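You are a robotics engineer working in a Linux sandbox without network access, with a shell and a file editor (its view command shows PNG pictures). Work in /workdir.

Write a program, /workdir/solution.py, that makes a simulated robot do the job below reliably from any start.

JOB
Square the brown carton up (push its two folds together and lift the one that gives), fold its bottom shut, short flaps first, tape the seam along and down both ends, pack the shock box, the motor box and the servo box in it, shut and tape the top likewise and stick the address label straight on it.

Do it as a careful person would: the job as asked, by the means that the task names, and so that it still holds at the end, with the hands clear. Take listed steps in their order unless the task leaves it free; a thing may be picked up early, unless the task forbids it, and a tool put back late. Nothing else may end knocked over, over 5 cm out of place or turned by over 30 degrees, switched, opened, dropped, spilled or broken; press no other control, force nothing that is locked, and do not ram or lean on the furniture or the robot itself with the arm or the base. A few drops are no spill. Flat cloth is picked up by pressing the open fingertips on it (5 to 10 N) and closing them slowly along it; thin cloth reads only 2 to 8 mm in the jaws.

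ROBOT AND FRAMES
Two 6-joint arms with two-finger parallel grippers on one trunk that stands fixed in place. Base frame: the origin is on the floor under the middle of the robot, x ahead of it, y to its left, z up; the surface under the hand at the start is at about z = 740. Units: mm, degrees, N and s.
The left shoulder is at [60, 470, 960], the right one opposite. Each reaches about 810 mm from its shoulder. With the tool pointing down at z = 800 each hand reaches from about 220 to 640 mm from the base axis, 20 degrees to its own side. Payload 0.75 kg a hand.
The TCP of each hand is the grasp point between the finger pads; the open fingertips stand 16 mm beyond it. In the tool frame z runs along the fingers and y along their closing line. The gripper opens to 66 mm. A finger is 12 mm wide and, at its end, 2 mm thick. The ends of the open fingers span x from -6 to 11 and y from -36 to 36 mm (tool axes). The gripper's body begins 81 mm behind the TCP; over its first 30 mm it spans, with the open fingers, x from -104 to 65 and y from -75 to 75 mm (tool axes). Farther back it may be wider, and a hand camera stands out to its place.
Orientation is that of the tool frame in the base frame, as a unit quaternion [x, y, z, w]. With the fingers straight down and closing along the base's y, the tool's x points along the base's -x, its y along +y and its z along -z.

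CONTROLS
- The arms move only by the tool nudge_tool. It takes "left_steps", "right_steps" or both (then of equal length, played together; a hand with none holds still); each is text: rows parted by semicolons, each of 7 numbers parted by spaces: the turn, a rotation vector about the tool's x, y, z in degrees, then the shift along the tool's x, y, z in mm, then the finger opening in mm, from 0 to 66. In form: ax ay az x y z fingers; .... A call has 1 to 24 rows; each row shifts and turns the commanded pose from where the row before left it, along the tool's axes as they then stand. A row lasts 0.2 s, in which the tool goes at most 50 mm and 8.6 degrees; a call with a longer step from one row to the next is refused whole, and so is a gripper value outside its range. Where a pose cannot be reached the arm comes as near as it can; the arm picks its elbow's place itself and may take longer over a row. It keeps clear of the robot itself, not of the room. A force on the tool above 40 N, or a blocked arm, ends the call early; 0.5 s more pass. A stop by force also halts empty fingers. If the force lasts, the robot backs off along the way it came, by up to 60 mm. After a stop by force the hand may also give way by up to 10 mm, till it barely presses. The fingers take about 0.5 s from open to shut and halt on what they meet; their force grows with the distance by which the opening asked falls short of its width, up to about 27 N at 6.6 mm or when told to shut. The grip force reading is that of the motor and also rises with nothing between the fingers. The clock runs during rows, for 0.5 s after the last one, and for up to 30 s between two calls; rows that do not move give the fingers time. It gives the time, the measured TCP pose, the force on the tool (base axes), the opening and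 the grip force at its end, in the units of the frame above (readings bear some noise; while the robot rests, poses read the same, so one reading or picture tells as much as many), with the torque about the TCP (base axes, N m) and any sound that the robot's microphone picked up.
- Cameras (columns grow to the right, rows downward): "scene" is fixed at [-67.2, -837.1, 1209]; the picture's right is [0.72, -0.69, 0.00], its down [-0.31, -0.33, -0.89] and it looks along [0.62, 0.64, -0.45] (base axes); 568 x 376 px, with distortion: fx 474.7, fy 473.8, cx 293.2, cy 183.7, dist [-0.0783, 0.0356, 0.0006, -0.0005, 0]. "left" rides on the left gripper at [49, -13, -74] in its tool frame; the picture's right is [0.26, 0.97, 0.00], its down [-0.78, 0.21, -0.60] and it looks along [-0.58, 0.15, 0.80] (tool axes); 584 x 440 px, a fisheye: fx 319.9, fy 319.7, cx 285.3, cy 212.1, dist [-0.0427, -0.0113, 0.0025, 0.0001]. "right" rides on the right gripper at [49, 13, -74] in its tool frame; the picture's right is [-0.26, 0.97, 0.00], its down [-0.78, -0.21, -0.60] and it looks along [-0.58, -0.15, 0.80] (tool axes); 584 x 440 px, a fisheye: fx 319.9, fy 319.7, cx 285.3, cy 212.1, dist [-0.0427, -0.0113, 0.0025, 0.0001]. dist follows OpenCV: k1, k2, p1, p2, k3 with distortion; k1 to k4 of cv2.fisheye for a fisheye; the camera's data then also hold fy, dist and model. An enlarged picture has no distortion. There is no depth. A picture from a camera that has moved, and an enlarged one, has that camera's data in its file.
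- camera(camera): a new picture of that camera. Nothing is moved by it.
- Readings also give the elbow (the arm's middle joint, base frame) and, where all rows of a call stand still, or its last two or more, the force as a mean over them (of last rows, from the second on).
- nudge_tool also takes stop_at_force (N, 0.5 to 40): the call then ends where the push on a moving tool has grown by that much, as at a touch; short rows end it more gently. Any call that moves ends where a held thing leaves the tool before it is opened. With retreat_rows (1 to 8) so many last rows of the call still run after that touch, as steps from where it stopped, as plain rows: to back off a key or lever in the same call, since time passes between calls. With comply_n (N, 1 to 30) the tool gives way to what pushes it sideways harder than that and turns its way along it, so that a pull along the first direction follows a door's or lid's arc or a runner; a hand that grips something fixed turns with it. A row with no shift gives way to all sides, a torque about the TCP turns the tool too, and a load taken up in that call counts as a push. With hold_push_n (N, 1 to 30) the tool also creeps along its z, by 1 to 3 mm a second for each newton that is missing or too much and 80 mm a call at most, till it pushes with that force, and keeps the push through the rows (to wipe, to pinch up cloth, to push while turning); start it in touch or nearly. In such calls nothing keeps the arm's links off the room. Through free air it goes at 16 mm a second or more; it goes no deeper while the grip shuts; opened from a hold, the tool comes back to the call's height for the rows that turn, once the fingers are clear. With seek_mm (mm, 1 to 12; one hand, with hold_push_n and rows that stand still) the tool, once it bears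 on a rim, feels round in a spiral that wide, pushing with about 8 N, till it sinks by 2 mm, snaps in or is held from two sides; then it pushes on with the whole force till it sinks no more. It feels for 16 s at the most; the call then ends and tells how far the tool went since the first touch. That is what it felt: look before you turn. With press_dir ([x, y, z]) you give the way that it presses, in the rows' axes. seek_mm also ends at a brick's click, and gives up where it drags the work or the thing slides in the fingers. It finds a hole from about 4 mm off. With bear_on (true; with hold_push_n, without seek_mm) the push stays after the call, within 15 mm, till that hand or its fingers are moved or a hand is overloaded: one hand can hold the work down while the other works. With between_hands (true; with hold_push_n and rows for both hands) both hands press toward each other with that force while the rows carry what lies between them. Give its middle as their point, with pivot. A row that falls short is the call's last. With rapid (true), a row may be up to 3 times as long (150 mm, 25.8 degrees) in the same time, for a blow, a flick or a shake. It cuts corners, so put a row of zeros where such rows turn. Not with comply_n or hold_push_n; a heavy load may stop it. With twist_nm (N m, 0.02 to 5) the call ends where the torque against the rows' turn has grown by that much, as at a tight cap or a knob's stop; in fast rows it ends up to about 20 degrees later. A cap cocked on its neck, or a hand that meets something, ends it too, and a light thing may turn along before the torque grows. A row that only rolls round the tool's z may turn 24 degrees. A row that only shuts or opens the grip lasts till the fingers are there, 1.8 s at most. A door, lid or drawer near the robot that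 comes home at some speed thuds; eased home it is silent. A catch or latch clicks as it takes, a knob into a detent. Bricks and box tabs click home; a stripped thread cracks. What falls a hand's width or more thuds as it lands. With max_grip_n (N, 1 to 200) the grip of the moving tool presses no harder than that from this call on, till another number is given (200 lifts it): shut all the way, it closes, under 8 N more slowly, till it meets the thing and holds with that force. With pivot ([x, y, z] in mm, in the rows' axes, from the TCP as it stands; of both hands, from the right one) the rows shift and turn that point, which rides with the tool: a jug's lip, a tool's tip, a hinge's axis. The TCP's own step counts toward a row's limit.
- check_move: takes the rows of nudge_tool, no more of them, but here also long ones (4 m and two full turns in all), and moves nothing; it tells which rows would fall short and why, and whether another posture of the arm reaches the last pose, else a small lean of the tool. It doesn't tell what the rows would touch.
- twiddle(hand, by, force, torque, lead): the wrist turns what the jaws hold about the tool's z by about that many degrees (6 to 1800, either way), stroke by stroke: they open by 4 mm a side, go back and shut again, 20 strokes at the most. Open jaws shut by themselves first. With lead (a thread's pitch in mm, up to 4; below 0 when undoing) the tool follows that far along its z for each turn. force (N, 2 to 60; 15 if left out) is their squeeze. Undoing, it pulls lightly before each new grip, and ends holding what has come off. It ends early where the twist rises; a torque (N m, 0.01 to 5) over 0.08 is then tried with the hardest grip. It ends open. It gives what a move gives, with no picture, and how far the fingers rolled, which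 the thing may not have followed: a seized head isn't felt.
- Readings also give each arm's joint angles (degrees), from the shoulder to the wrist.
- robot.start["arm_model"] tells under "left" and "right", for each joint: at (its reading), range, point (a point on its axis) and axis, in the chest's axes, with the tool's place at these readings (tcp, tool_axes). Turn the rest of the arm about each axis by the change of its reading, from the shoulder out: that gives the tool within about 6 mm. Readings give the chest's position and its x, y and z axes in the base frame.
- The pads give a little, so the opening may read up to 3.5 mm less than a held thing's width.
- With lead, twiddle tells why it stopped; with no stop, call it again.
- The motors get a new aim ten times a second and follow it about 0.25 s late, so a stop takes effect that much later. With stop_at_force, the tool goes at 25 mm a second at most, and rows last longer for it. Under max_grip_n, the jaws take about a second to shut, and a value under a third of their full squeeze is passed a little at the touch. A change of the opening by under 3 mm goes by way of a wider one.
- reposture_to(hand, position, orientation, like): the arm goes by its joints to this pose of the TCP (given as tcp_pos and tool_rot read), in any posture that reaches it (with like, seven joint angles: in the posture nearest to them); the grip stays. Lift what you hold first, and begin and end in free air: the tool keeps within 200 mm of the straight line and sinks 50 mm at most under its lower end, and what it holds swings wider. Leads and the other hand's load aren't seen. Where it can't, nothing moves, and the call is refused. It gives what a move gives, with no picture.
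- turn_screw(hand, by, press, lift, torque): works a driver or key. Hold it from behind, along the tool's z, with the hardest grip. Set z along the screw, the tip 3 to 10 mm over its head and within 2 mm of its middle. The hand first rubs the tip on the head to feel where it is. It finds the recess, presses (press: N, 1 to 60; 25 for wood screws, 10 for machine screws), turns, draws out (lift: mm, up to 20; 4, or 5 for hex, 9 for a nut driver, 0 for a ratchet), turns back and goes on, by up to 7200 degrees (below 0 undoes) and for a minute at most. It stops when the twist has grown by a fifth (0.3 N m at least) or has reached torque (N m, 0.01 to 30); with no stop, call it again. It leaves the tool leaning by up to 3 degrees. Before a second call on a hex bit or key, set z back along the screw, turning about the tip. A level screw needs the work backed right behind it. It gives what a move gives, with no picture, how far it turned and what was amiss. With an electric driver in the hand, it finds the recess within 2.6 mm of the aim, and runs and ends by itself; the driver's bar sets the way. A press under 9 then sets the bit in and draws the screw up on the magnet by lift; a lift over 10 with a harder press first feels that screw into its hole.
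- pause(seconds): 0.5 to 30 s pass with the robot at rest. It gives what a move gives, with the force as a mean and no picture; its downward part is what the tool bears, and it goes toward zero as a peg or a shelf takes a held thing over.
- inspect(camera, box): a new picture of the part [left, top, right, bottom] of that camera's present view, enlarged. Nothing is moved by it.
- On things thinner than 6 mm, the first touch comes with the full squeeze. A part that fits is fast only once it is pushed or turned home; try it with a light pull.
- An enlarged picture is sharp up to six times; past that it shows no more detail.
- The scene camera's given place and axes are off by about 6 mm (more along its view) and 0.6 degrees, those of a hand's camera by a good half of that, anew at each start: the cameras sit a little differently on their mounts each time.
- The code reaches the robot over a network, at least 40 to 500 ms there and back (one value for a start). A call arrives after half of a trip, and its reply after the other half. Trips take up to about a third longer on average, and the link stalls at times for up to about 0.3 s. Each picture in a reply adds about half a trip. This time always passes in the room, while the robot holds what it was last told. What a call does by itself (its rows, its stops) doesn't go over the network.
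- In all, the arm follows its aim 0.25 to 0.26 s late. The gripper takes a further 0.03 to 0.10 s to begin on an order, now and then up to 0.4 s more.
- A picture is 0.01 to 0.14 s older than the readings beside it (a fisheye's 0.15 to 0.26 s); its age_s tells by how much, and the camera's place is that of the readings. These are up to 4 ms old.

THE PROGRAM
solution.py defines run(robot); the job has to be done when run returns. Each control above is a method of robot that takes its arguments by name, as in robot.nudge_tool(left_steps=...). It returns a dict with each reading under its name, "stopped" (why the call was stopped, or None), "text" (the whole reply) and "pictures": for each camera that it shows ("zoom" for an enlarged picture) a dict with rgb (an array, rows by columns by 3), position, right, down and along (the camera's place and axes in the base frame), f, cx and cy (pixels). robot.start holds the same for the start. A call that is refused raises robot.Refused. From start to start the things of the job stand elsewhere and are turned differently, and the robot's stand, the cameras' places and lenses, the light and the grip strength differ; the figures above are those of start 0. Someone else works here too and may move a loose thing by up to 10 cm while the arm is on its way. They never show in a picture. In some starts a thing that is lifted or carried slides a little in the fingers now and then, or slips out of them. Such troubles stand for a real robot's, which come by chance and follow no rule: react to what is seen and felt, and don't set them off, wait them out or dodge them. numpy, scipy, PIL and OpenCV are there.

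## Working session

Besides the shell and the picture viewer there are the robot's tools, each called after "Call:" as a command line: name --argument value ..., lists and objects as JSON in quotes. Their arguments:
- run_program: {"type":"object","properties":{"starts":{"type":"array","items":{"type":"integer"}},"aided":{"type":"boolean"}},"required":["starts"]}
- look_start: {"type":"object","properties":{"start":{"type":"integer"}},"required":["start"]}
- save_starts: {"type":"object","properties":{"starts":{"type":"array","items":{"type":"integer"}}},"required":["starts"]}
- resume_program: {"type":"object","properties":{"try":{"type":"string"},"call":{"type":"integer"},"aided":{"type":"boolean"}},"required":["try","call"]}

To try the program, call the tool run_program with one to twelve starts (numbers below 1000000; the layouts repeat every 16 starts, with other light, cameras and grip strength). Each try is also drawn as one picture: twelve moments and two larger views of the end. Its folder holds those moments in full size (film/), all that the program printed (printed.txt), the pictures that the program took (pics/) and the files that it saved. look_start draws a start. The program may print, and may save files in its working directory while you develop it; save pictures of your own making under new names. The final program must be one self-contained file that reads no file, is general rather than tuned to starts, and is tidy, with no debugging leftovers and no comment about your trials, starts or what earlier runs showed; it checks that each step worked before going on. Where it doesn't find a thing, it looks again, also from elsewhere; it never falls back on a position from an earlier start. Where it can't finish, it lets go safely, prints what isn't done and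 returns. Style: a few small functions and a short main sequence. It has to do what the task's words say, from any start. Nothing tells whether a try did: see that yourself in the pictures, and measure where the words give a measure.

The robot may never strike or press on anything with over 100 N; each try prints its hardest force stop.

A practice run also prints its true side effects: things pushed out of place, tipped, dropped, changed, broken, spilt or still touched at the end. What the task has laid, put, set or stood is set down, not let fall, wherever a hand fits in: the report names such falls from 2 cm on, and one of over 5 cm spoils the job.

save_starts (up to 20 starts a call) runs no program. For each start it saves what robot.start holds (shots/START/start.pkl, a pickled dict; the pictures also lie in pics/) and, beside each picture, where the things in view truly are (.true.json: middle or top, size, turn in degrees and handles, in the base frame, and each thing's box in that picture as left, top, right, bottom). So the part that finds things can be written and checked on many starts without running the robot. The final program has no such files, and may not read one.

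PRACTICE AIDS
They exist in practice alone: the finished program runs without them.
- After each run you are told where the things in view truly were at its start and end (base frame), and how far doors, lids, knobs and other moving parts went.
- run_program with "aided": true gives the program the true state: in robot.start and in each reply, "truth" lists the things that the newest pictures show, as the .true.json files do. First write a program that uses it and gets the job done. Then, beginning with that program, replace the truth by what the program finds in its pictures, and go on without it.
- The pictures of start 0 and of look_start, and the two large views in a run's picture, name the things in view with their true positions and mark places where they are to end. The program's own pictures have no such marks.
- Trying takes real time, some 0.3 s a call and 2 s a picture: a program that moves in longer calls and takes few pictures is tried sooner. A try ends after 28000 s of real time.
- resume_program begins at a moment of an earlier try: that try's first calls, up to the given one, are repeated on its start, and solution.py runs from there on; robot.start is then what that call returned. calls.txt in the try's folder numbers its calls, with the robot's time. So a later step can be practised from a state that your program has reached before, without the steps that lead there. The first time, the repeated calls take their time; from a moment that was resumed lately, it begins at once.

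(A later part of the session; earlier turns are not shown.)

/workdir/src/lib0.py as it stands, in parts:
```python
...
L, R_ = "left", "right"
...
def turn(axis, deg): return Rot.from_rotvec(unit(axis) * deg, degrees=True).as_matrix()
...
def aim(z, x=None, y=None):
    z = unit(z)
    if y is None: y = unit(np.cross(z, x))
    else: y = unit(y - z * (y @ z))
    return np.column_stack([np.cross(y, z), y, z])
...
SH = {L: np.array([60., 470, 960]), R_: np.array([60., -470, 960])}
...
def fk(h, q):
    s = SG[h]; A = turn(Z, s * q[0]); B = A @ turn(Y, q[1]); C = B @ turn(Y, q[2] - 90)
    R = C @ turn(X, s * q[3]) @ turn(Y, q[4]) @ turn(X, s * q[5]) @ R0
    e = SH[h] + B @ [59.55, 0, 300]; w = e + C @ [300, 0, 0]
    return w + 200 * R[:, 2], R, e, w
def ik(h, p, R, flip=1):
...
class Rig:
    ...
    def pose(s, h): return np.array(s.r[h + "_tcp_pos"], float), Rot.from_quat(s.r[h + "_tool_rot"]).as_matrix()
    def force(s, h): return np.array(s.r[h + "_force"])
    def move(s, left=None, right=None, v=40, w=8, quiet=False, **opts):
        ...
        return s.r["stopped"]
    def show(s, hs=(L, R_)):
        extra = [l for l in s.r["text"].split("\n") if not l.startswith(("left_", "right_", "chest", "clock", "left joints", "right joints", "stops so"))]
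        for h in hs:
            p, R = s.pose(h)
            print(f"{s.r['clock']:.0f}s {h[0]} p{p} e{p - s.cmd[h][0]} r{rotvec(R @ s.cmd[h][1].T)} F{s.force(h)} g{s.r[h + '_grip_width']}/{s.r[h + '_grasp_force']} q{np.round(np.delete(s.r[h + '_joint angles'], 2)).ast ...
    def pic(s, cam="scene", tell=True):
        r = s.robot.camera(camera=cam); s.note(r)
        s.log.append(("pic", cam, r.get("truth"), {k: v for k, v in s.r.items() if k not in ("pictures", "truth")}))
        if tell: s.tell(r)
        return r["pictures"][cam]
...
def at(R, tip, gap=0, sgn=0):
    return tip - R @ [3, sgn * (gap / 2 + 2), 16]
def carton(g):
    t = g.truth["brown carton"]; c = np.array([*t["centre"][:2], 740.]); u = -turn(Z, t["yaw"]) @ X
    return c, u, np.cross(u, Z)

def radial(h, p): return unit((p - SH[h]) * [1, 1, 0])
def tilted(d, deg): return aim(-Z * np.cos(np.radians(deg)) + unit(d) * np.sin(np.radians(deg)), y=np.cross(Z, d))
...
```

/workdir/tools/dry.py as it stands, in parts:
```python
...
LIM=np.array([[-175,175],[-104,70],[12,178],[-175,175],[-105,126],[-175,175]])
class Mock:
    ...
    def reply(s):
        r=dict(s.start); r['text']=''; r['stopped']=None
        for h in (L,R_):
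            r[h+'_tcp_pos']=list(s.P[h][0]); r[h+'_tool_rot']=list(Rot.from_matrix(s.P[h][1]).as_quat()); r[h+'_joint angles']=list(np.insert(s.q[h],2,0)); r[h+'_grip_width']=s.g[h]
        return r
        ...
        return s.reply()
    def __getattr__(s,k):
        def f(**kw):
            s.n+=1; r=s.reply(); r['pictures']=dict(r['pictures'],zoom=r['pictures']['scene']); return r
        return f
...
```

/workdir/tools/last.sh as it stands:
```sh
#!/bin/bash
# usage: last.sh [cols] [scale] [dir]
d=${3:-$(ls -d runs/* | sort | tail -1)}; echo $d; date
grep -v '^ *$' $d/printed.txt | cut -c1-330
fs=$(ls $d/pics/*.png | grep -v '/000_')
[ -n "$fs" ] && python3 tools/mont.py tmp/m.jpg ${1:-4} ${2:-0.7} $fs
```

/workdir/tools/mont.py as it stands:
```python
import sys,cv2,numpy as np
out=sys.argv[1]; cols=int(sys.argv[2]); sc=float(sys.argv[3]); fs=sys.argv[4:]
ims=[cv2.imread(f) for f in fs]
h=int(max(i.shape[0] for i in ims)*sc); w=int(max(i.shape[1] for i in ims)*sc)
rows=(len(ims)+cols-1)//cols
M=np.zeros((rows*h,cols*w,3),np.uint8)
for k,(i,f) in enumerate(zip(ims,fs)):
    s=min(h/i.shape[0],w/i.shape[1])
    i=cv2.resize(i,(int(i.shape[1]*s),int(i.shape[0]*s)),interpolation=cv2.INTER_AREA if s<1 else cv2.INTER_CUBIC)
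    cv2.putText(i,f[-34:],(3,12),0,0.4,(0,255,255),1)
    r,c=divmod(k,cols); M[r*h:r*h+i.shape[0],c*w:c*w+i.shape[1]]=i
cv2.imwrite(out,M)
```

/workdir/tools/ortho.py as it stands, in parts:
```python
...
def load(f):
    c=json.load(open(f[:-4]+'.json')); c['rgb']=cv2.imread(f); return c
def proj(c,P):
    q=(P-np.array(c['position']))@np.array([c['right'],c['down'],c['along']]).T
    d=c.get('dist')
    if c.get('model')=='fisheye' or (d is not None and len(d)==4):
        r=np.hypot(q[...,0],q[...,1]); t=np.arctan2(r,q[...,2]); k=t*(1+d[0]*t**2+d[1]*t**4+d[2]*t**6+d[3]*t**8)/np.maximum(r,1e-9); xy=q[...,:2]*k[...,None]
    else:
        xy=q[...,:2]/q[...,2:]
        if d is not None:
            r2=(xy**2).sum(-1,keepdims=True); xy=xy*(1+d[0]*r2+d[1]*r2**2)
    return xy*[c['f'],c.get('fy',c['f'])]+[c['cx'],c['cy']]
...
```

Call:
run_program --starts '[6]' --aided true

```text
start 6: the program ran to its end; ended at 30 s after 23 calls; force stops 0; side effects: none; picture: runs/020_start6/film.png
truly, at the start (base frame, mm): brown carton middle [503.0, -113.0, 742.0], turned -97.0 degrees; shock box middle [409.0, 196.0, 758.0], turned -77.0 degrees; brown carton inside top [459.0, -108.0, 818.0], turned -97.0 degrees; motor box middle [344.0, 120.0, 767.0], turned -77.0 degrees; servo box middle [319.0, 233.0, 762.0], turned -77.0 degrees; address label middle [585.0, 154.0, 815.0], turned -96.0 degrees; spares board middle [370.0, 177.0, 743.0], turned -77.0 degrees; brown carton left bottom flap middle [423.0, -73.0, 748.0], turned to 0.0 degrees (shut 90.0, open 0.0); brown carton front bottom flap middle [415.0, -103.0, 742.0], turned to 0.0 degrees (shut 90.0, open 0.0); brown carton back bottom flap middle [398.0, -252.0, 751.0], turned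 to 0.0 degrees (shut 90.0, open 0.0); brown carton left wall middle [507.0, -83.0, 748.0], turned to 2.0 degrees (shut 90.0, open 0.0); label feeder middle [611.0, 151.0, 777.0], turned -96.0 degrees; brown carton right bottom flap middle [398.0, -282.0, 744.0], turned to -0.0 degrees (shut 90.0, open 0.0); brown carton back wall middle [486.0, -262.0, 751.0], turned to 178.0 degrees (shut 90.0, open 0.0); brown carton left top flap middle [591.0, -93.0, 748.0], turned to 0.0 degrees (shut 90.0, open 0.0); brown carton front top flap middle [592.0, -124.0, 742.0], turned to 0.0 degrees (shut 90.0, open 0.0)
truly, at the end (base frame, mm): brown carton middle [535.0, -119.0, 742.0], turned -88.0 degrees; shock box middle [409.0, 196.0, 758.0], turned -77.0 degrees; brown carton inside top [491.0, -120.0, 818.0], turned -88.0 degrees; motor box middle [344.0, 120.0, 767.0], turned -77.0 degrees; servo box middle [319.0, 233.0, 762.0], turned -77.0 degrees; address label middle [585.0, 154.0, 815.0], turned -96.0 degrees; brown carton left wall middle [534.0, -89.0, 748.0], turned to 2.0 degrees (shut 90.0, open 0.0); brown carton left bottom flap middle [449.0, -92.0, 748.0], turned to 0.2 degrees (shut 90.0, open 0.0); brown carton front bottom flap middle [447.0, -122.0, 742.0], turned to 0.2 degrees (shut 90.0, open 0.0); brown carton left top flap middle [619.0, -85.0, 749.0], turned to -0.4 degrees (shut 90.0, open 0.0); brown carton back bottom flap middle [453.0, -272.0, 754.0], turned to -4.6 degrees (shut 90.0, open 0.0); brown carton right bottom flap middle [458.0, -302.0, 745.0], turned to 0.8 degrees (shut 90.0, open 0.0); brown carton front top flap middle [624.0, -115.0, 742.0], turned to 0.8 degrees (shut 90.0, open 0.0); red tape gun middle [435.0, -467.0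, 769.0], turned -4.0 degrees; brown carton back wall middle [541.0, -268.0, 751.0], turned to 178.0 degrees (shut 90.0, open 0.0); label feeder middle [611.0, 151.0, 777.0], turned -96.0 degrees
truly, parts that move: brown carton left bottom flap turns from 90 (shut) to 0 (open) degrees: 0 at the start, 0 to 0.2 on the way, 0.2 at the end; brown carton front bottom flap turns from 90 (shut) to 0 (open) degrees: 0 at the start, 0 to 0.2 on the way, 0.2 at the end; brown carton back bottom flap turns from 90 (shut) to 0 (open) degrees: 0 at the start, -17.7 to 0 on the way, -4.6 at the end; brown carton left wall turns from 90 (shut) to 0 (open) degrees: 2 at the start, 2 to 2.2 on the way, 2 at the end; brown carton right bottom flap turns from 90 (shut) to 0 (open) degrees: -0 at the start, -0.1 to 1.1 on the way, 0.8 at the end; brown carton back wall turns from 90 (shut) to 0 (open) degrees: 178 at the start, 177.8 to 178 on the way, 178 at the end; brown carton left top flap turns from 90 (shut) to 0 (open) degrees: 0 at the start, -0.5 to 0 on the way, -0.4 at the end; brown carton front top flap turns from 90 (shut) to 0 (open) degrees: 0 at the start, 0 to 0.9 on the way, 0.8 at the end
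eld thing left the tool; the commanded pose is now the measured one
   T: carton[ 535 -119  742] y-88.0 t0 bbf=-5 in[ 491 -120  818]
   T:
27s r p[ 404.2 -326.8  806. ] e[-0.3 -0.2  0. ] r[ 0.  -0.2  0.3] F[ 0.6  0.7 -0.4] g40.2/0.0 q[ 28  16 126 -22  26 -38]
   T:
28s r p[ 400.6 -328.7  882.7] e[-3.9 -2.1 -3.3] r[-0.2  0.   0.4] F[-0.1 -0.1 -3.7] g40.2/0.1 q[ 28   4 123 -15  40 -46]
   T:
   T:
```

```bash
cd /workdir; tools/last.sh 4 0.65
```

```text
runs/020_start6
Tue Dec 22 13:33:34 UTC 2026
   T: carton[ 503 -113  742] y-97.0 t0 bbf=0 bw=178 fbf=0 ftf=0 in[ 459 -108  818] lbf=0 ltf=0 lw=2 rbf=0
9s l p[488.2 -66.8 766.9] e[ 15.8 -17.9  56.9] r[-4.  -3.7 -0.6] F[-13.   15.3  31.9] g65.9/0.0 q[52 63 50 -1 32  1]
9s r p[ 344.3 -318.5  779. ] e[-0.5  1.8  2.4] r[0.4 0.1 0.3] F[-2.  -1.6  2.9] g66.1/0.0 q[  53   28  149 -118   51   86]
10s r p[ 368.9 -322.9  778.7] e[-2.7  0.7  1.1] r[0.1 0.1 0.4] F[-6.4 -4.   5.7] g66.1/0.0 q[  48   28  146 -122   50   84]
   T: carton[ 511 -120  742] y-96.0 t0 in[ 466 -115  818] rw=2 gun[ 435 -467  769] y-4.0 t0
13s r p[ 383.4 -326.8  777.8] e[-6.1 -1.  -5.8] r[-0.7  1.1  0.2] F[-5.8 -1.4 -2.2] g66.1/0.0 q[  44   28  144 -123   47   80]
   T: carton[ 516 -119  742] y-93.0 t0 btf=0 in[ 471 -117  818]
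16s r p[ 380.1 -325.8  779.3] e[ 2.4 -1.5 -1.9] r[-0.9  0.5  0.4] F[2.7 0.5 1. ] g3.9/33.2 q[  45   28  145 -122   48   81]
   T: carton[ 521 -119  742] y-91.0 t0 bbf=-18 in[ 476 -118  818] rbf=1
19s l p[495.4 -39.8 817.5] e[ -1.1  -0.3 -17. ] r[1.1 0.9 0. ] F[ 6.6 -8.1 -3.6] g65.8/0.1 q[49 53 60  1 31 -2]
   T: carton[ 516 -110  751] y-90.0 t4 bbf=-11 ftf=1 in[ 475 -113  830]
22s r p[ 394.1 -326.8  799.7] e[-4.3  0.  -5.9] r[-0.6  1.1  1.3] F[-0.5 -0.1 -3.4] g5.0/32.8 q[ 31  15 132 -48  20  -9]
   T: carton[ 523 -120  758] y-90.0 t7 bbf=-9 in[ 487 -123  840]
   T:
24s r p[ 404.5 -326.6  806. ] e[-28.3   4.5  -5.7] r[ -2.7 -21.3   0.7] F[ 4.2  2.1 -3. ] g0.0/23.2 q[ 28  16 126 -21  26 -38] stopped in row 5 (right hand): the held thing left the tool; the commanded pose is now the measured one
   T: carton[ 535 -119  742] y-88.0 t0 bbf=-5 in[ 491 -120  818]
   T:
27s r p[ 404.2 -326.8  806. ] e[-0.3 -0.2  0. ] r[ 0.  -0.2  0.3] F[ 0.6  0.7 -0.4] g40.2/0.0 q[ 28  16 126 -22  26 -38]
   T:
28s r p[ 400.6 -328.7  882.7] e[-3.9 -2.1 -3.3] r[-0.2  0.   0.4] F[-0.1 -0.1 -3.7] g40.2/0.1 q[ 28   4 123 -15  40 -46]
   T:
   T:
```

View /workdir/tmp/m.jpg

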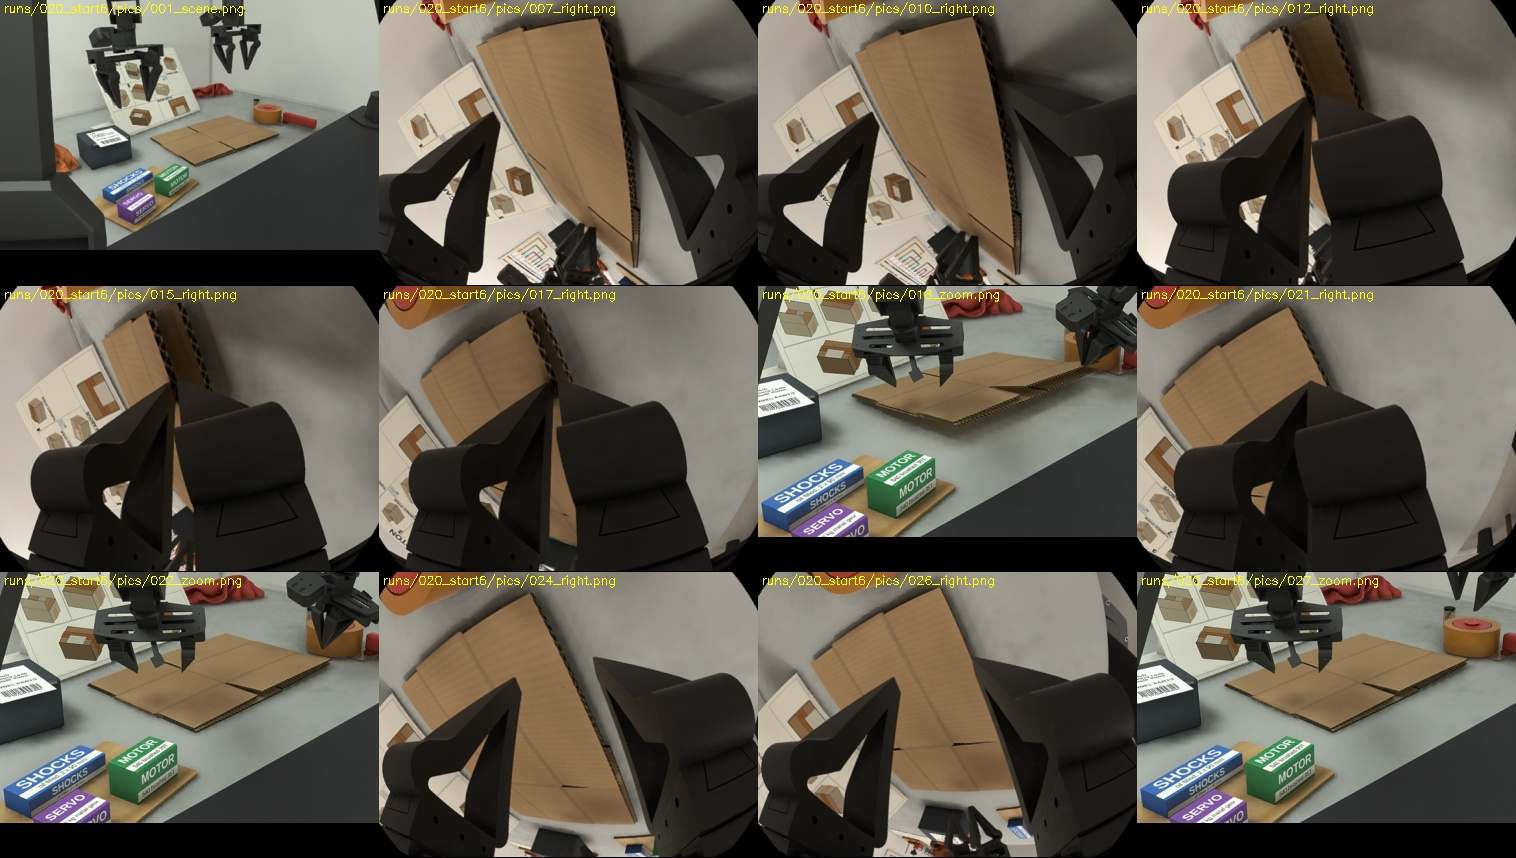

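```bash
cd /workdir; cat > tools/top2.py <<'EOF'
import sys; sys.path.insert(0,'tools')
from ortho import *
ims=[]
for n in range(16):
    c=load(f'shots/{n}/pics/000_scene.png'); k=0.33
    gy,gx=np.meshgrid(np.arange(400,-800,-1/k),np.arange(900,100,-1/k))
    P=np.dstack([gx,gy,gx*0+742]); uv=proj(c,P).astype(np.float32); uv[((P-c['position'])@c['along'])<50]=-9
    im=cv2.remap(c['rgb'],uv,None,cv2.INTER_LINEAR); im=(255*(im/255.)**.7).astype(np.uint8)
    px=lambda p:(int((400-p[1])*k),int((900-p[0])*k))
    T={}
    for cam in['scene','left','right']:
        for t in json.load(open(f'shots/{n}/pics/000_{cam}.true.json'))['things']: T[t['name']]=t
    for nm in('label feeder','spares board','red tape gun','shock box','motor box','servo box'):
        if nm in T:
            t=T[nm]; R=turn(Z,t['yaw']); cv2.polylines(im,[np.array([px(t['centre']+R@(np.array(t['size'])*[a,b,0]/2)) for a,b in((1,1),(1,-1),(-1,-1),(-1,1))])],True,(255,0,255),1)
    for h in SH: cv2.circle(im,px(SH[h]),int(595*k),(0,200,0),1)
    for x in range(200,900,100):
        for y in range(-700,400,100): cv2.circle(im,px((x,y)),2 if (x,y)==(400,-200) else 1,(0,0,255) if (x,y)==(400,-200) else (255,255,0),-1)
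    cv2.putText(im,str(n),(3,16),0,.6,(0,255,255),2); ims.append(im)
    print(n,*[f"{nm.split()[-1] if 'box' not in nm else nm[:5]}({T[nm]['centre'][0]:.0f},{T[nm]['centre'][1]:.0f},{T[nm]['yaw']:.0f})" for nm in('brown carton','label feeder','spares board','red tape gun') if nm in T])
cv2.imwrite('tmp/m.jpg',np.vstack([np.hstack(ims[i:i+4]) for i in range(0,16,4)]))
EOF
python3 tools/top2.py
```

```text
0 carton(462,-292,-91) feeder(518,-64,-84) board(361,132,-168)
1 carton(375,-240,-90) feeder(520,-15,-90) board(341,143,-76)
2 carton(383,-174,-86) feeder(600,1,-103) board(381,175,76)
3 carton(430,-216,-72) feeder(631,-49,-120) board(436,55,92)
4 carton(354,-149,-85) feeder(544,15,-84) board(337,181,70)
5 carton(436,-188,-95) feeder(595,6,-101) board(418,67,-92)
6 carton(503,-113,-97) feeder(611,151,-96) board(370,177,-77)
7 carton(464,-270,-45) feeder(618,-29,-87) board(374,170,78)
8 feeder(595,74,-99) board(386,190,66)
9 carton(398,-119,-89) feeder(607,98,-93) board(386,226,100)
10 carton(432,-230,-99) feeder(562,28,-87) board(370,199,-92)
11 carton(486,-229,-102) board(362,49,-104)
12 carton(410,-236,-73) feeder(585,-11,-75) board(378,57,-105)
13 carton(462,-220,-103) feeder(570,35,-90) board(355,85,-76)
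14 feeder(577,-13,-93) board(401,167,93)
15 board(424,-24,-81) gun(503,-643,1)
```

View /workdir/tmp/m.jpg

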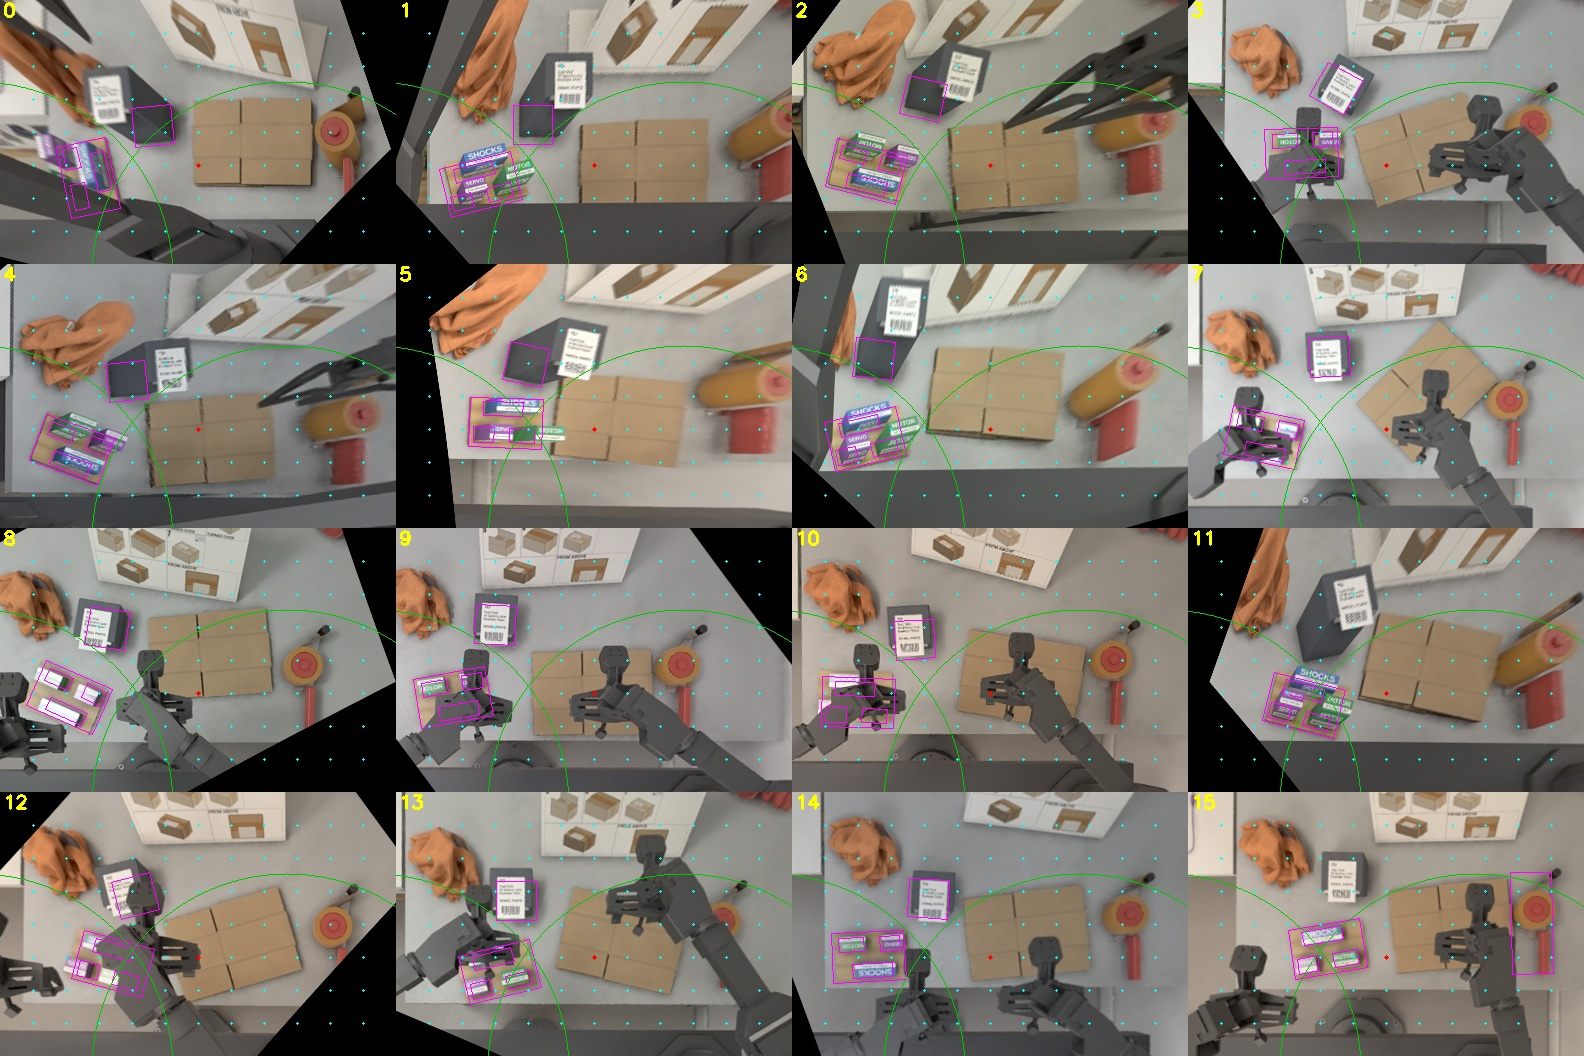

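```bash
cd /workdir; python3 - <<'EOF'
s=open('src/lib0.py').read()
s=s.replace("    def show(s,","""    def go(s, h, p, R, flip=1):
        q = ik(h, p, R, flip)
        s.r = s.robot.reposture_to(hand=h, position=[float(v) for v in p], orientation=[float(v) for v in Rot.from_matrix(R).as_quat()], like=[float(v) for v in np.insert(q, 2, 0)])
        s.cmd[h] = (p, R); s.show([h])
    def show(s,""")
open('src/lib0.py','w').write(s)
s=open('tools/dry.py').read()
s=s.replace("    def __getattr__","""    def reposture_to(s,hand,position,orientation,like):
        s.n+=1; s.P[hand]=(np.array(position),Rot.from_quat(orientation).as_matrix()); q=s.q[hand]=np.delete(like,2)
        if (q<LIM[:,0]+2).any() or (q>LIM[:,1]-2).any(): s.out.append(f'call {s.n} go LIMIT {q}')
        return s.reply()
    def __getattr__""")
open('tools/dry.py','w').write(s)
EOF
cat > src/e1.py <<'EOF'
sin=lambda d:np.sin(np.radians(d)); cos=lambda d:np.cos(np.radians(d))
def main(g):
    g.pic(); c,u,a=carton(g)
    P=lambda s,d,z: c+u*(107-s)+a*d+Z*z
    RL=tilted(radial(L,P(70,0,0)),38)
    R1=aim(a*sin(52)-Z*cos(52),x=u); sg=1 if R1[2,1]<0 else -1; S=270
    low=lambda d,z,w=66:(at(R1,P(S,d,z),w,sg),R1,w)
    g.move(left=(g.cmd[L][0],RL),quiet=1)
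    g.go(R_,*low(-140,120)[:2],flip=-1)
    g.move((at(RL,P(75,-10,60)),RL,66),low(-140,50),quiet=1)
    g.move((at(RL,P(75,-10,-20)),),low(-140,-1),v=15)
    g.move(right=[low(-117,0),low(-115,8),low(-110,16)],v=3); g.pic(R_)
    g.move(right=[low(-90,18),low(-58,8)],v=5); g.pic(R_)
    g.move(right=[low(-58,8+.5*k,66-8.25*k) for k in range(1,9)]); g.pic(R_)
    g.move(left=[(at(RL,P(40,-10,80)),RL),(np.array([380,200,1000.]),)],quiet=1)
    def held(F,al,th,phi):
        """left fold at F, left wall al degrees up from the table's right, opening th"""
        d1=-u*cos(al)+Z*sin(al); d2=-u*cos(al-th)+Z*sin(al-th); n=u*sin(al-th)+Z*cos(al-th)
        R=aim(a*cos(phi)-n*sin(phi),x=-d2)
        return at(R,F+d1*152+d2*(S-152)-a*51-R[:,2]*8),R
    F0=P(0,0,5); F1=P(200,0,3)
    g.move(right=[held(F0+(F1-F0)*k/8+Z*min(20,10*k),2+108*k/8,2,max(8,38-6*k)) for k in range(1,9)],v=25,w=6); g.pic()
    for ths in ((2,10,20),(30,45,60),(75,90),(105,120),(105,95)):
        g.move(right=[held(F1,110+.35*t,t,5) for t in ths],v=10,w=4); g.pic()
    g.move(right=held(F1+Z*40,142,90,5),v=10); g.pic()
EOF
cat src/lib0.py src/e1.py > solution.py; python3 tools/dry.py 6 v | cut -c1-220 | sed 's/e\[.*q\[/q[/'
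```

```text
   T: carton[ 503 -113  742] y-97.0 t0 bbf=0 bw=178 fbf=0 ftf=0 in[ 459 -108  818] lbf=0 ltf=0 lw=2 rbf=0 gun[ 435 -467  769] y-4 t0
0s r p[ 352.7 -261.8  897.4] q[ 59   4 138 100 -47  39] 
0s l p[492.2 -74.2 734.5] q[52 68 47 -1 27  2] 
0s r p[ 352.7 -261.8  776.4] q[ 59  29 138  76 -48  74]
0s r p[ 382.5 -265.4  793.4] q[ 53  26 136  75 -45  68] 
   T:
0s r p[ 434.1 -271.8  785.4] q[ 45  30 129  69 -42  65] 
   T:
0s r p[ 413.9 -269.3  763.4] q[ 48  34 131  67 -45  72] 
   T:
0s r p[ 428.7 -104.3 1019.9] q[ 67  31  94  83 -85 -72] 
   T:
0s r p[ 427.8 -111.   998.3] q[ 67  31  99  82 -82 -57] 
   T:
0s r p[ 424.9 -134.3  972.8] q[ 66  30 105  82 -80 -26] 
   T:
0s r p[ 422.8 -151.2  933.6] q[ 65  32 110  81 -79   1] 
   T:
0s r p[ 421.3 -163.7  880.3] q[ 64  38 113  78 -79  30] 
   T:
0s r p[ 422.5 -153.7  925.6] q[ 65  33 111  80 -79   6] 
   T:
0s r p[ 423.  -149.6  973.2] q[ 65  27 110  82 -78  -5] 
   T:
                                                                                                                                                                                                                            
call 5 {('left', 'cam', 'table'): 6}
call 10 {('right', 'rail', 'table'): 9}
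```

Call:
run_program --starts '[6]' --aided true

```text
start 6: the program ran to its end; ended at 46 s after 26 calls; force stops 1, the hardest at 42 N; side effects: none; picture: runs/021_start6/film.png
truly, at the start (base frame, mm): brown carton middle [503.0, -113.0, 742.0], turned -97.0 degrees; shock box middle [409.0, 196.0, 758.0], turned -77.0 degrees; brown carton inside top [459.0, -108.0, 818.0], turned -97.0 degrees; motor box middle [344.0, 120.0, 767.0], turned -77.0 degrees; servo box middle [319.0, 233.0, 762.0], turned -77.0 degrees; address label middle [585.0, 154.0, 815.0], turned -96.0 degrees; spares board middle [370.0, 177.0, 743.0], turned -77.0 degrees; brown carton left bottom flap middle [423.0, -73.0, 748.0], turned to 0.0 degrees (shut 90.0, open 0.0); brown carton front bottom flap middle [415.0, -103.0, 742.0], turned to 0.0 degrees (shut 90.0, open 0.0); brown carton back bottom flap middle [398.0, -252.0, 751.0], turned to 0.0 degrees (shut 90.0, open 0.0); brown carton left wall middle [507.0, -83.0, 748.0], turned to 2.0 degrees (shut 90.0, open 0.0); label feeder middle [611.0, 151.0, 777.0], turned -96.0 degrees; brown carton right bottom flap middle [398.0, -282.0, 744.0], turned to -0.0 degrees (shut 90.0, open 0.0); brown carton back wall middle [486.0, -262.0, 751.0], turned to 178.0 degrees (shut 90.0, open 0.0); brown carton left top flap middle [591.0, -93.0, 748.0], turned to 0.0 degrees (shut 90.0, open 0.0); brown carton front top flap middle [592.0, -124.0, 742.0], turned to 0.0 degrees (shut 90.0, open 0.0)
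truly, at the end (base frame, mm): brown carton middle [541.0, -120.0, 742.0], turned -80.0 degrees; shock box middle [409.0, 196.0, 758.0], turned -77.0 degrees; brown carton inside top [497.0, -127.0, 818.0], turned -80.0 degrees; motor box middle [344.0, 120.0, 767.0], turned -77.0 degrees; servo box middle [319.0, 233.0, 762.0], turned -77.0 degrees; address label middle [585.0, 154.0, 815.0], turned -96.0 degrees; brown carton left bottom flap middle [452.0, -104.0, 748.0], turned to 0.0 degrees (shut 90.0, open 0.0); brown carton front bottom flap middle [453.0, -135.0, 742.0], turned to 0.1 degrees (shut 90.0, open 0.0); brown carton left wall middle [536.0, -90.0, 748.0], turned to 2.0 degrees (shut 90.0, open 0.0); brown carton back bottom flap middle [478.0, -283.0, 752.0], turned to -0.9 degrees (shut 90.0, open 0.0); spares board middle [370.0, 177.0, 743.0], turned -77.0 degrees; brown carton right bottom flap middle [487.0, -312.0, 744.0], turned to 0.0 degrees (shut 90.0, open 0.0); brown carton back wall middle [566.0, -268.0, 751.0], turned to 178.0 degrees (shut 90.0, open 0.0); brown carton left top flap middle [620.0, -76.0, 748.0], turned to -0.2 degrees (shut 90.0, open 0.0); brown carton front top flap middle [628.0, -105.0, 742.0], turned to 0.5 degrees (shut 90.0, open 0.0); brown carton back top flap middle [653.0, -253.0, 751.0], turned to 0.0 degrees (shut 90.0, open 0.0)
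truly, parts that move: brown carton left bottom flap turns from 90 (shut) to 0 (open) degrees: 0 at the start, 0 to 0 on the way, 0 at the end; brown carton front bottom flap turns from 90 (shut) to 0 (open) degrees: 0 at the start, 0 to 0.1 on the way, 0.1 at the end; brown carton back bottom flap turns from 90 (shut) to 0 (open) degrees: 0 at the start, -1.4 to 0 on the way, -0.9 at the end; brown carton left wall turns from 90 (shut) to 0 (open) degrees: 2 at the start, 2 to 2 on the way, 2 at the end; brown carton right bottom flap turns from 90 (shut) to 0 (open) degrees: -0 at the start, -0.1 to -0 on the way, 0 at the end; brown carton back wall turns from 90 (shut) to 0 (open) degrees: 178 at the start, 178 to 178 on the way, 178 at the end; brown carton left top flap turns from 90 (shut) to 0 (open) degrees: 0 at the start, -0.2 to 0 on the way, -0.2 at the end; brown carton front top flap turns from 90 (shut) to 0 (open) degrees: 0 at the start, 0 to 0.5 on the way, 0.5 at the end
   1]
   T:
40s r p[ 421.7 -164.2  883.9] e[ 0.4 -0.5  3.6] r[ 0.7 -0.3 -0.7] F[-0.8  0.7  2.4] g0.0/25.5 q[ 64  38 112  78 -79  30]
   T:
43s r p[ 422.8 -159.2  913.6] e[  0.3  -5.5 -12. ] r[-1.1  0.6 -0.6] F[ 0.9 -0.7 -2.7] g0.0/26.2 q[ 64  34 111  80 -79   6]
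   T:
45s r p[ 424.3 -154.6  962.1] e[  1.3  -5.  -11.1] r[-1.1  0.5 -0.8] F[ 0.8  1.4 -4.4] g0.0/25.4 q[ 65  28 110  82 -78  -5]
   T:
```

```bash
cd /workdir; tools/last.sh 4 0.65
```

```text
runs/021_start6
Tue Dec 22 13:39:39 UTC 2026
   T: carton[ 503 -113  742] y-97.0 t0 bbf=0 bw=178 fbf=0 ftf=0 in[ 459 -108  818] lbf=0 ltf=0 lw=2 rbf=0
6s r p[ 352.2 -261.8  890. ] e[-0.5 -0.  -7.4] r[-0.4  0.8 -0.2] F[ 2.6  3.3 -3.3] g66.1/0.1 q[ 59   5 138 100 -46  40]
11s l p[501.9 -84.1 767.1] e[ 9.7 -9.9 32.6] r[-2.  -2.3 -0.5] F[-7.8  8.4 19.6] g65.9/0.1 q[52 66 45 -2 28  2]
11s r p[ 349.2 -266.6  779.6] e[-3.5 -4.8  3.2] r[-1.2 -0.   0.3] F[-12.3  -9.3  25.5] g64.5/0.1 q[ 59  29 139  77 -48  73]
13s r p[ 350.3 -264.8  780.3] e[-32.2   0.6 -13.1] r[-2.1 -0.   1.4] F[-2.5  0.4  5. ] g65.3/0.1 q[ 59  28 139  77 -48  72] stopped in row 4 (right hand): the force on the tool passed its limit at 42 N (the readings are from after the stop); the commanded pose is now the measured one
   T: carton[ 513 -125  742] y-97.0 t0 btf=0 in[ 469 -119  818] gun[ 435 -467  769] y-4.0 t0
18s r p[ 430.8 -274.8  785.6] e[-3.3 -3.   0.2] r[ 0.2  0.3 -0.7] F[-2.5 -3.1  2. ] g65.9/0.0 q[ 45  30 130  69 -42  66]
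   T: carton[ 536 -123  742] y-85.0 t0 bbf=-1 in[ 491 -126  818]
20s r p[ 415.9 -269.1  765.9] e[2.  0.2 2.5] r[ 0.8  0.1 -0.4] F[0.6 0.2 2.7] g0.0/25.5 q[ 48  33 131  67 -44  72]
   T: carton[ 542 -122  742] y-81.0 t0 in[ 498 -129  818]
30s r p[ 428.9 -108.9 1018. ] e[ 0.2 -4.6 -1.9] r[-0.1  0.4 -0.6] F[-2.1 -4.5  0.9] g0.0/25.5 q[ 67  31  95  84 -85 -72]
   T: carton[ 541 -120  742] y-80.0 t0 in[ 497 -127  818]
32s r p[ 428.1 -110.8  990.4] e[ 0.3  0.2 -7.9] r[-1.2  0.3 -0.3] F[ 1.7  4.3 -2.4] g0.0/25.4 q[ 67  32  99  82 -82 -57]
   T:
35s r p[ 424.9 -134.8  965.7] e[-0.  -0.5 -7.1] r[-0.8  0.2 -0.6] F[ 1.5  4.4 -2.5] g0.0/26.1 q[ 66  31 105  83 -80 -26]
   T:
38s r p[ 423.5 -151.8  936.4] e[ 0.7 -0.6  2.8] r[ 0.4 -0.3 -0.7] F[-0.2  1.7  2.3] g0.0/25.5 q[ 65  32 110  81 -79   1]
   T:
40s r p[ 421.7 -164.2  883.9] e[ 0.4 -0.5  3.6] r[ 0.7 -0.3 -0.7] F[-0.8  0.7  2.4] g0.0/25.5 q[ 64  38 112  78 -79  30]
   T:
43s r p[ 422.8 -159.2  913.6] e[  0.3  -5.5 -12. ] r[-1.1  0.6 -0.6] F[ 0.9 -0.7 -2.7] g0.0/26.2 q[ 64  34 111  80 -79   6]
   T:
45s r p[ 424.3 -154.6  962.1] e[  1.3  -5.  -11.1] r[-1.1  0.5 -0.8] F[ 0.8  1.4 -4.4] g0.0/25.4 q[ 65  28 110  82 -78  -5]
   T:
```

View /workdir/tmp/m.jpg

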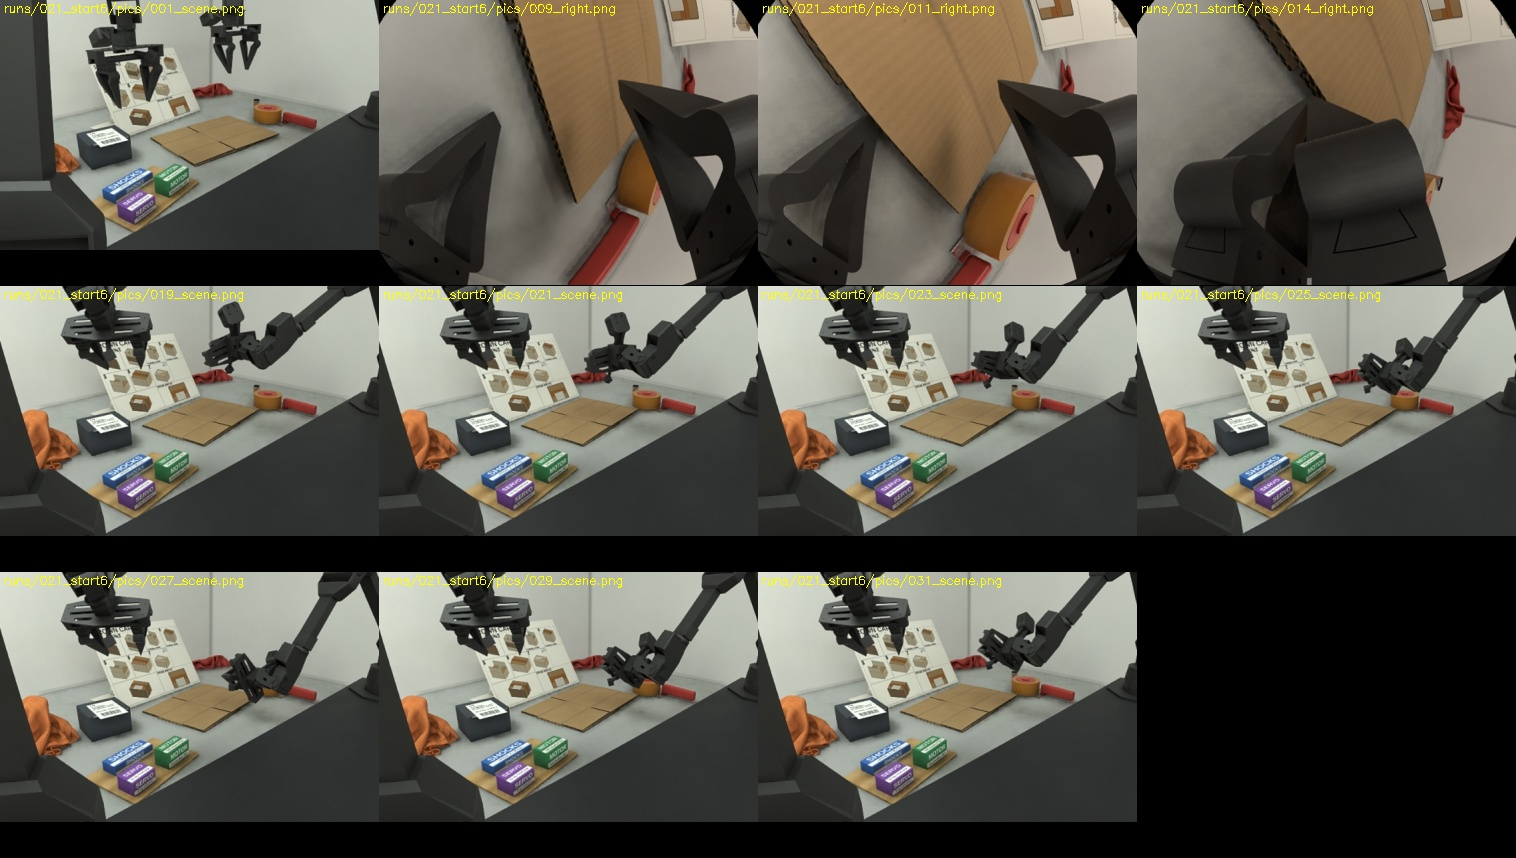

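```bash
cd /workdir; cp src/e1.py src/e_sq.py; cat > src/e1.py <<'EOF'
def main(g):
    rng=np.random.default_rng(1); out=[]
    q={h:ik(h,*g.cmd[h]) for h in SH}
    bases=[[40,10,95,0,60,0],[35,38,50,20,45,30],[30,-20,120,-40,50,-60],[40,15,110,-80,40,60]]
    for b in bases:
        for k in range(11):
            t={h:np.array(b,float)+rng.uniform(-1,1,6)*(4 if k<7 else 1) for h in SH}
            n=int(max(abs(t[h]-q[h]).max() for h in SH)/4)+(1 if k%2 else 5)
            g.move(*[[fk(h,q[h]+(t[h]-q[h])*i/n)[:2] for i in range(1,n+1)] for h in (L,R_)],quiet=1)
            for h in SH: out.append((h,q[h],t[h],ik(h,*g.pose(h)),np.delete(g.r[h+'_joint angles'],2),g.force(h),g.r[h+'_torque'],n))
            q=t
    pickle.dump(out,open('cal.pkl','wb'))
EOF
cat src/lib0.py src/e1.py > solution.py; python3 tools/dry.py 15; rm cal.pkl
```

```text
call 12 {('left', 'finger', 'hand'): -1, ('right', 'finger', 'hand'): 1, ('left', 'rail', 'hand'): 0}
call 13 {('left', 'rail', 'hand'): 5, ('left', 'finger', 'hand'): -2, ('right', 'finger', 'hand'): -3}
call 14 {('left', 'rail', 'hand'): 6, ('left', 'finger', 'hand'): -2, ('right', 'finger', 'hand'): -3}
call 16 {('left', 'finger', 'hand'): -3, ('right', 'finger', 'hand'): -2, ('right', 'rail', 'hand'): 2}
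call 17 {('left', 'finger', 'hand'): 0, ('right', 'finger', 'hand'): 0}
call 22 {('left', 'finger', 'hand'): 6, ('right', 'finger', 'hand'): 6}
```

Call:
run_program --starts '[15,14]' --aided true

```text
start 15: the program ran to its end; ended at 80 s after 46 calls; force stops 0; side effects: none; picture: runs/022_start15/film.png
truly, at the start (base frame, mm): shock box middle [464.0, -8.0, 758.0], turned -81.0 degrees; brown carton inside top [443.0, -324.0, 818.0], turned -84.0 degrees; motor box middle [395.0, -80.0, 767.0], turned -81.0 degrees; servo box middle [376.0, 35.0, 762.0], turned -81.0 degrees; address label middle [611.0, -78.0, 815.0], turned -91.0 degrees; brown carton back bottom flap middle [415.0, -478.0, 751.0], turned to 0.0 degrees (shut 90.0, open 0.0); brown carton front bottom flap middle [399.0, -329.0, 742.0], turned to 0.0 degrees (shut 90.0, open 0.0); brown carton left bottom flap middle [400.0, -299.0, 748.0], turned to 0.0 degrees (shut 90.0, open 0.0); brown carton back wall middle [503.0, -469.0, 751.0], turned to 178.0 degrees (shut 90.0, open 0.0); brown carton left wall middle [485.0, -290.0, 748.0], turned to 2.0 degrees (shut 90.0, open 0.0); brown carton back top flap middle [592.0, -460.0, 751.0], turned to 0.0 degrees (shut 90.0, open 0.0); brown carton left top flap middle [569.0, -281.0, 748.0], turned to 0.0 degrees (shut 90.0, open 0.0); brown carton front top flap middle [576.0, -311.0, 742.0], turned to 0.0 degrees (shut 90.0, open 0.0); spares board middle [424.0, -24.0, 743.0], turned -81.0 degrees; red tape gun middle [503.0, -643.0, 769.0], turned 1.0 degrees
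truly, at the end (base frame, mm): brown carton middle [488.0, -320.0, 742.0], turned -84.0 degrees; shock box middle [464.0, -8.0, 758.0], turned -81.0 degrees; brown carton inside top [443.0, -324.0, 818.0], turned -84.0 degrees; motor box middle [395.0, -80.0, 767.0], turned -81.0 degrees; servo box middle [376.0, 35.0, 762.0], turned -81.0 degrees; address label middle [611.0, -78.0, 815.0], turned -91.0 degrees; brown carton left wall middle [485.0, -290.0, 748.0], turned to 2.0 degrees (shut 90.0, open 0.0); brown carton left top flap middle [569.0, -281.0, 748.0], turned to 0.0 degrees (shut 90.0, open 0.0); brown carton front top flap middle [576.0, -311.0, 742.0], turned to 0.0 degrees (shut 90.0, open 0.0); brown carton left bottom flap middle [400.0, -299.0, 748.0], turned to 0.0 degrees (shut 90.0, open 0.0); brown carton front bottom flap middle [399.0, -329.0, 742.0], turned to 0.0 degrees (shut 90.0, open 0.0); brown carton back wall middle [503.0, -469.0, 751.0], turned to 178.0 degrees (shut 90.0, open 0.0); brown carton back top flap middle [592.0, -460.0, 751.0], turned to 0.0 degrees (shut 90.0, open 0.0); label feeder middle [637.0, -78.0, 777.0], turned -91.0 degrees; orange t-shirt middle [720.0, 134.0, 775.0], its own corners (two of the hem, then the upper outer ends) [[725.0, 215.0, 742.0], [743.0, 139.0, 741.0], [622.0, 118.0, 741.0], [793.0, 195.0, 743.0]], the middle of its top edge [668.0, 42.0, 742.0], 17% lying open; brown carton back bottom flap middle [415.0, -478.0, 751.0], turned to 0.0 degrees (shut 90.0, open 0.0)
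truly, parts that move: brown carton back bottom flap turns from 90 (shut) to 0 (open) degrees: 0 at the start, 0 to 0 on the way, 0 at the end; brown carton front bottom flap turns from 90 (shut) to 0 (open) degrees: 0 at the start, 0 to 0 on the way, 0 at the end; brown carton left bottom flap turns from 90 (shut) to 0 (open) degrees: 0 at the start, 0 to 0 on the way, 0 at the end; brown carton back wall turns from 90 (shut) to 0 (open) degrees: 178 at the start, 178 to 178 on the way, 178 at the end; brown carton left wall turns from 90 (shut) to 0 (open) degrees: 2 at the start, 2 to 2 on the way, 2 at the end; brown carton back top flap turns from 90 (shut) to 0 (open) degrees: 0 at the start, 0 to 0 on the way, 0 at the end; brown carton left top flap turns from 90 (shut) to 0 (open) degrees: 0 at the start, 0 to 0 on the way, 0 at the end; brown carton front top flap turns from 90 (shut) to 0 (open) degrees: 0 at the start, 0 to 0 on the way, 0 at the end

start 14: the program ran to its end; ended at 92 s after 46 calls; force stops 0; side effects: none; picture: runs/022_start14/film.png
truly, at the start (base frame, mm): shock box middle [360.0, 155.0, 758.0], turned 93.0 degrees; brown carton inside top [413.0, -227.0, 818.0], turned -84.0 degrees; motor box middle [437.0, 219.0, 767.0], turned 93.0 degrees; servo box middle [442.0, 103.0, 762.0], turned 93.0 degrees; address label middle [551.0, -11.0, 815.0], turned -93.0 degrees; brown carton left bottom flap middle [370.0, -201.0, 748.0], turned to 0.0 degrees (shut 90.0, open 0.0); brown carton front bottom flap middle [369.0, -231.0, 742.0], turned to 0.0 degrees (shut 90.0, open 0.0); brown carton left wall middle [455.0, -192.0, 748.0], turned to 2.0 degrees (shut 90.0, open 0.0); spares board middle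 [401.0, 167.0, 743.0], turned 93.0 degrees; brown carton back bottom flap middle [385.0, -381.0, 751.0], turned to 0.0 degrees (shut 90.0, open 0.0); brown carton left top flap middle [539.0, -184.0, 748.0], turned to 0.0 degrees (shut 90.0, open 0.0); brown carton front top flap middle [546.0, -213.0, 742.0], turned to 0.0 degrees (shut 90.0, open 0.0); brown carton back wall middle [473.0, -371.0, 751.0], turned to 178.0 degrees (shut 90.0, open 0.0); label feeder middle [577.0, -13.0, 777.0], turned -93.0 degrees; brown carton back top flap middle [562.0, -362.0, 751.0], turned to 0.0 degrees (shut 90.0, open 0.0)
truly, at the end (base frame, mm): shock box middle [360.0, 155.0, 758.0], turned 93.0 degrees; brown carton inside top [413.0, -227.0, 818.0], turned -84.0 degrees; motor box middle [437.0, 219.0, 767.0], turned 93.0 degrees; servo box middle [442.0, 103.0, 762.0], turned 93.0 degrees; address label middle [551.0, -11.0, 815.0], turned -93.0 degrees; brown carton left top flap middle [539.0, -184.0, 748.0], turned to 0.0 degrees (shut 90.0, open 0.0); brown carton front top flap middle [546.0, -213.0, 742.0], turned to 0.0 degrees (shut 90.0, open 0.0); brown carton left wall middle [455.0, -192.0, 748.0], turned to 2.0 degrees (shut 90.0, open 0.0); brown carton back top flap middle [562.0, -362.0, 751.0], turned to 0.0 degrees (shut 90.0, open 0.0); brown carton back wall middle [473.0, -371.0, 751.0], turned to 178.0 degrees (shut 90.0, open 0.0); spares board middle [401.0, 167.0, 743.0], turned 93.0 degrees; brown carton left bottom flap middle [370.0, -201.0, 748.0], turned to 0.0 degrees (shut 90.0, open 0.0); brown carton front bottom flap middle [369.0, -231.0, 742.0], turned to 0.0 degrees (shut 90.0, open 0.0); orange t-shirt middle [720.0, 184.0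, 775.0], its own corners (two of the hem, then the upper outer ends) [[725.0, 265.0, 742.0], [743.0, 189.0, 741.0], [622.0, 168.0, 741.0], [793.0, 245.0, 743.0]], the middle of its top edge [668.0, 92.0, 742.0], 17% lying open; brown carton back bottom flap middle [385.0, -381.0, 751.0], turned to 0.0 degrees (shut 90.0, open 0.0); label feeder middle [577.0, -13.0, 777.0], turned -93.0 degrees
truly, parts that move: brown carton left bottom flap turns from 90 (shut) to 0 (open) degrees: 0 at the start, 0 to 0 on the way, 0 at the end; brown carton front bottom flap turns from 90 (shut) to 0 (open) degrees: 0 at the start, 0 to 0 on the way, 0 at the end; brown carton left wall turns from 90 (shut) to 0 (open) degrees: 2 at the start, 2 to 2 on the way, 2 at the end; brown carton back bottom flap turns from 90 (shut) to 0 (open) degrees: 0 at the start, 0 to 0 on the way, 0 at the end; brown carton left top flap turns from 90 (shut) to 0 (open) degrees: 0 at the start, 0 to 0 on the way, 0 at the end; brown carton front top flap turns from 90 (shut) to 0 (open) degrees: 0 at the start, 0 to 0 on the way, 0 at the end; brown carton back wall turns from 90 (shut) to 0 (open) degrees: 178 at the start, 178 to 178 on the way, 178 at the end; brown carton back top flap turns from 90 (shut) to 0 (open) degrees: 0 at the start, 0 to 0 on the way, 0 at the end
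```

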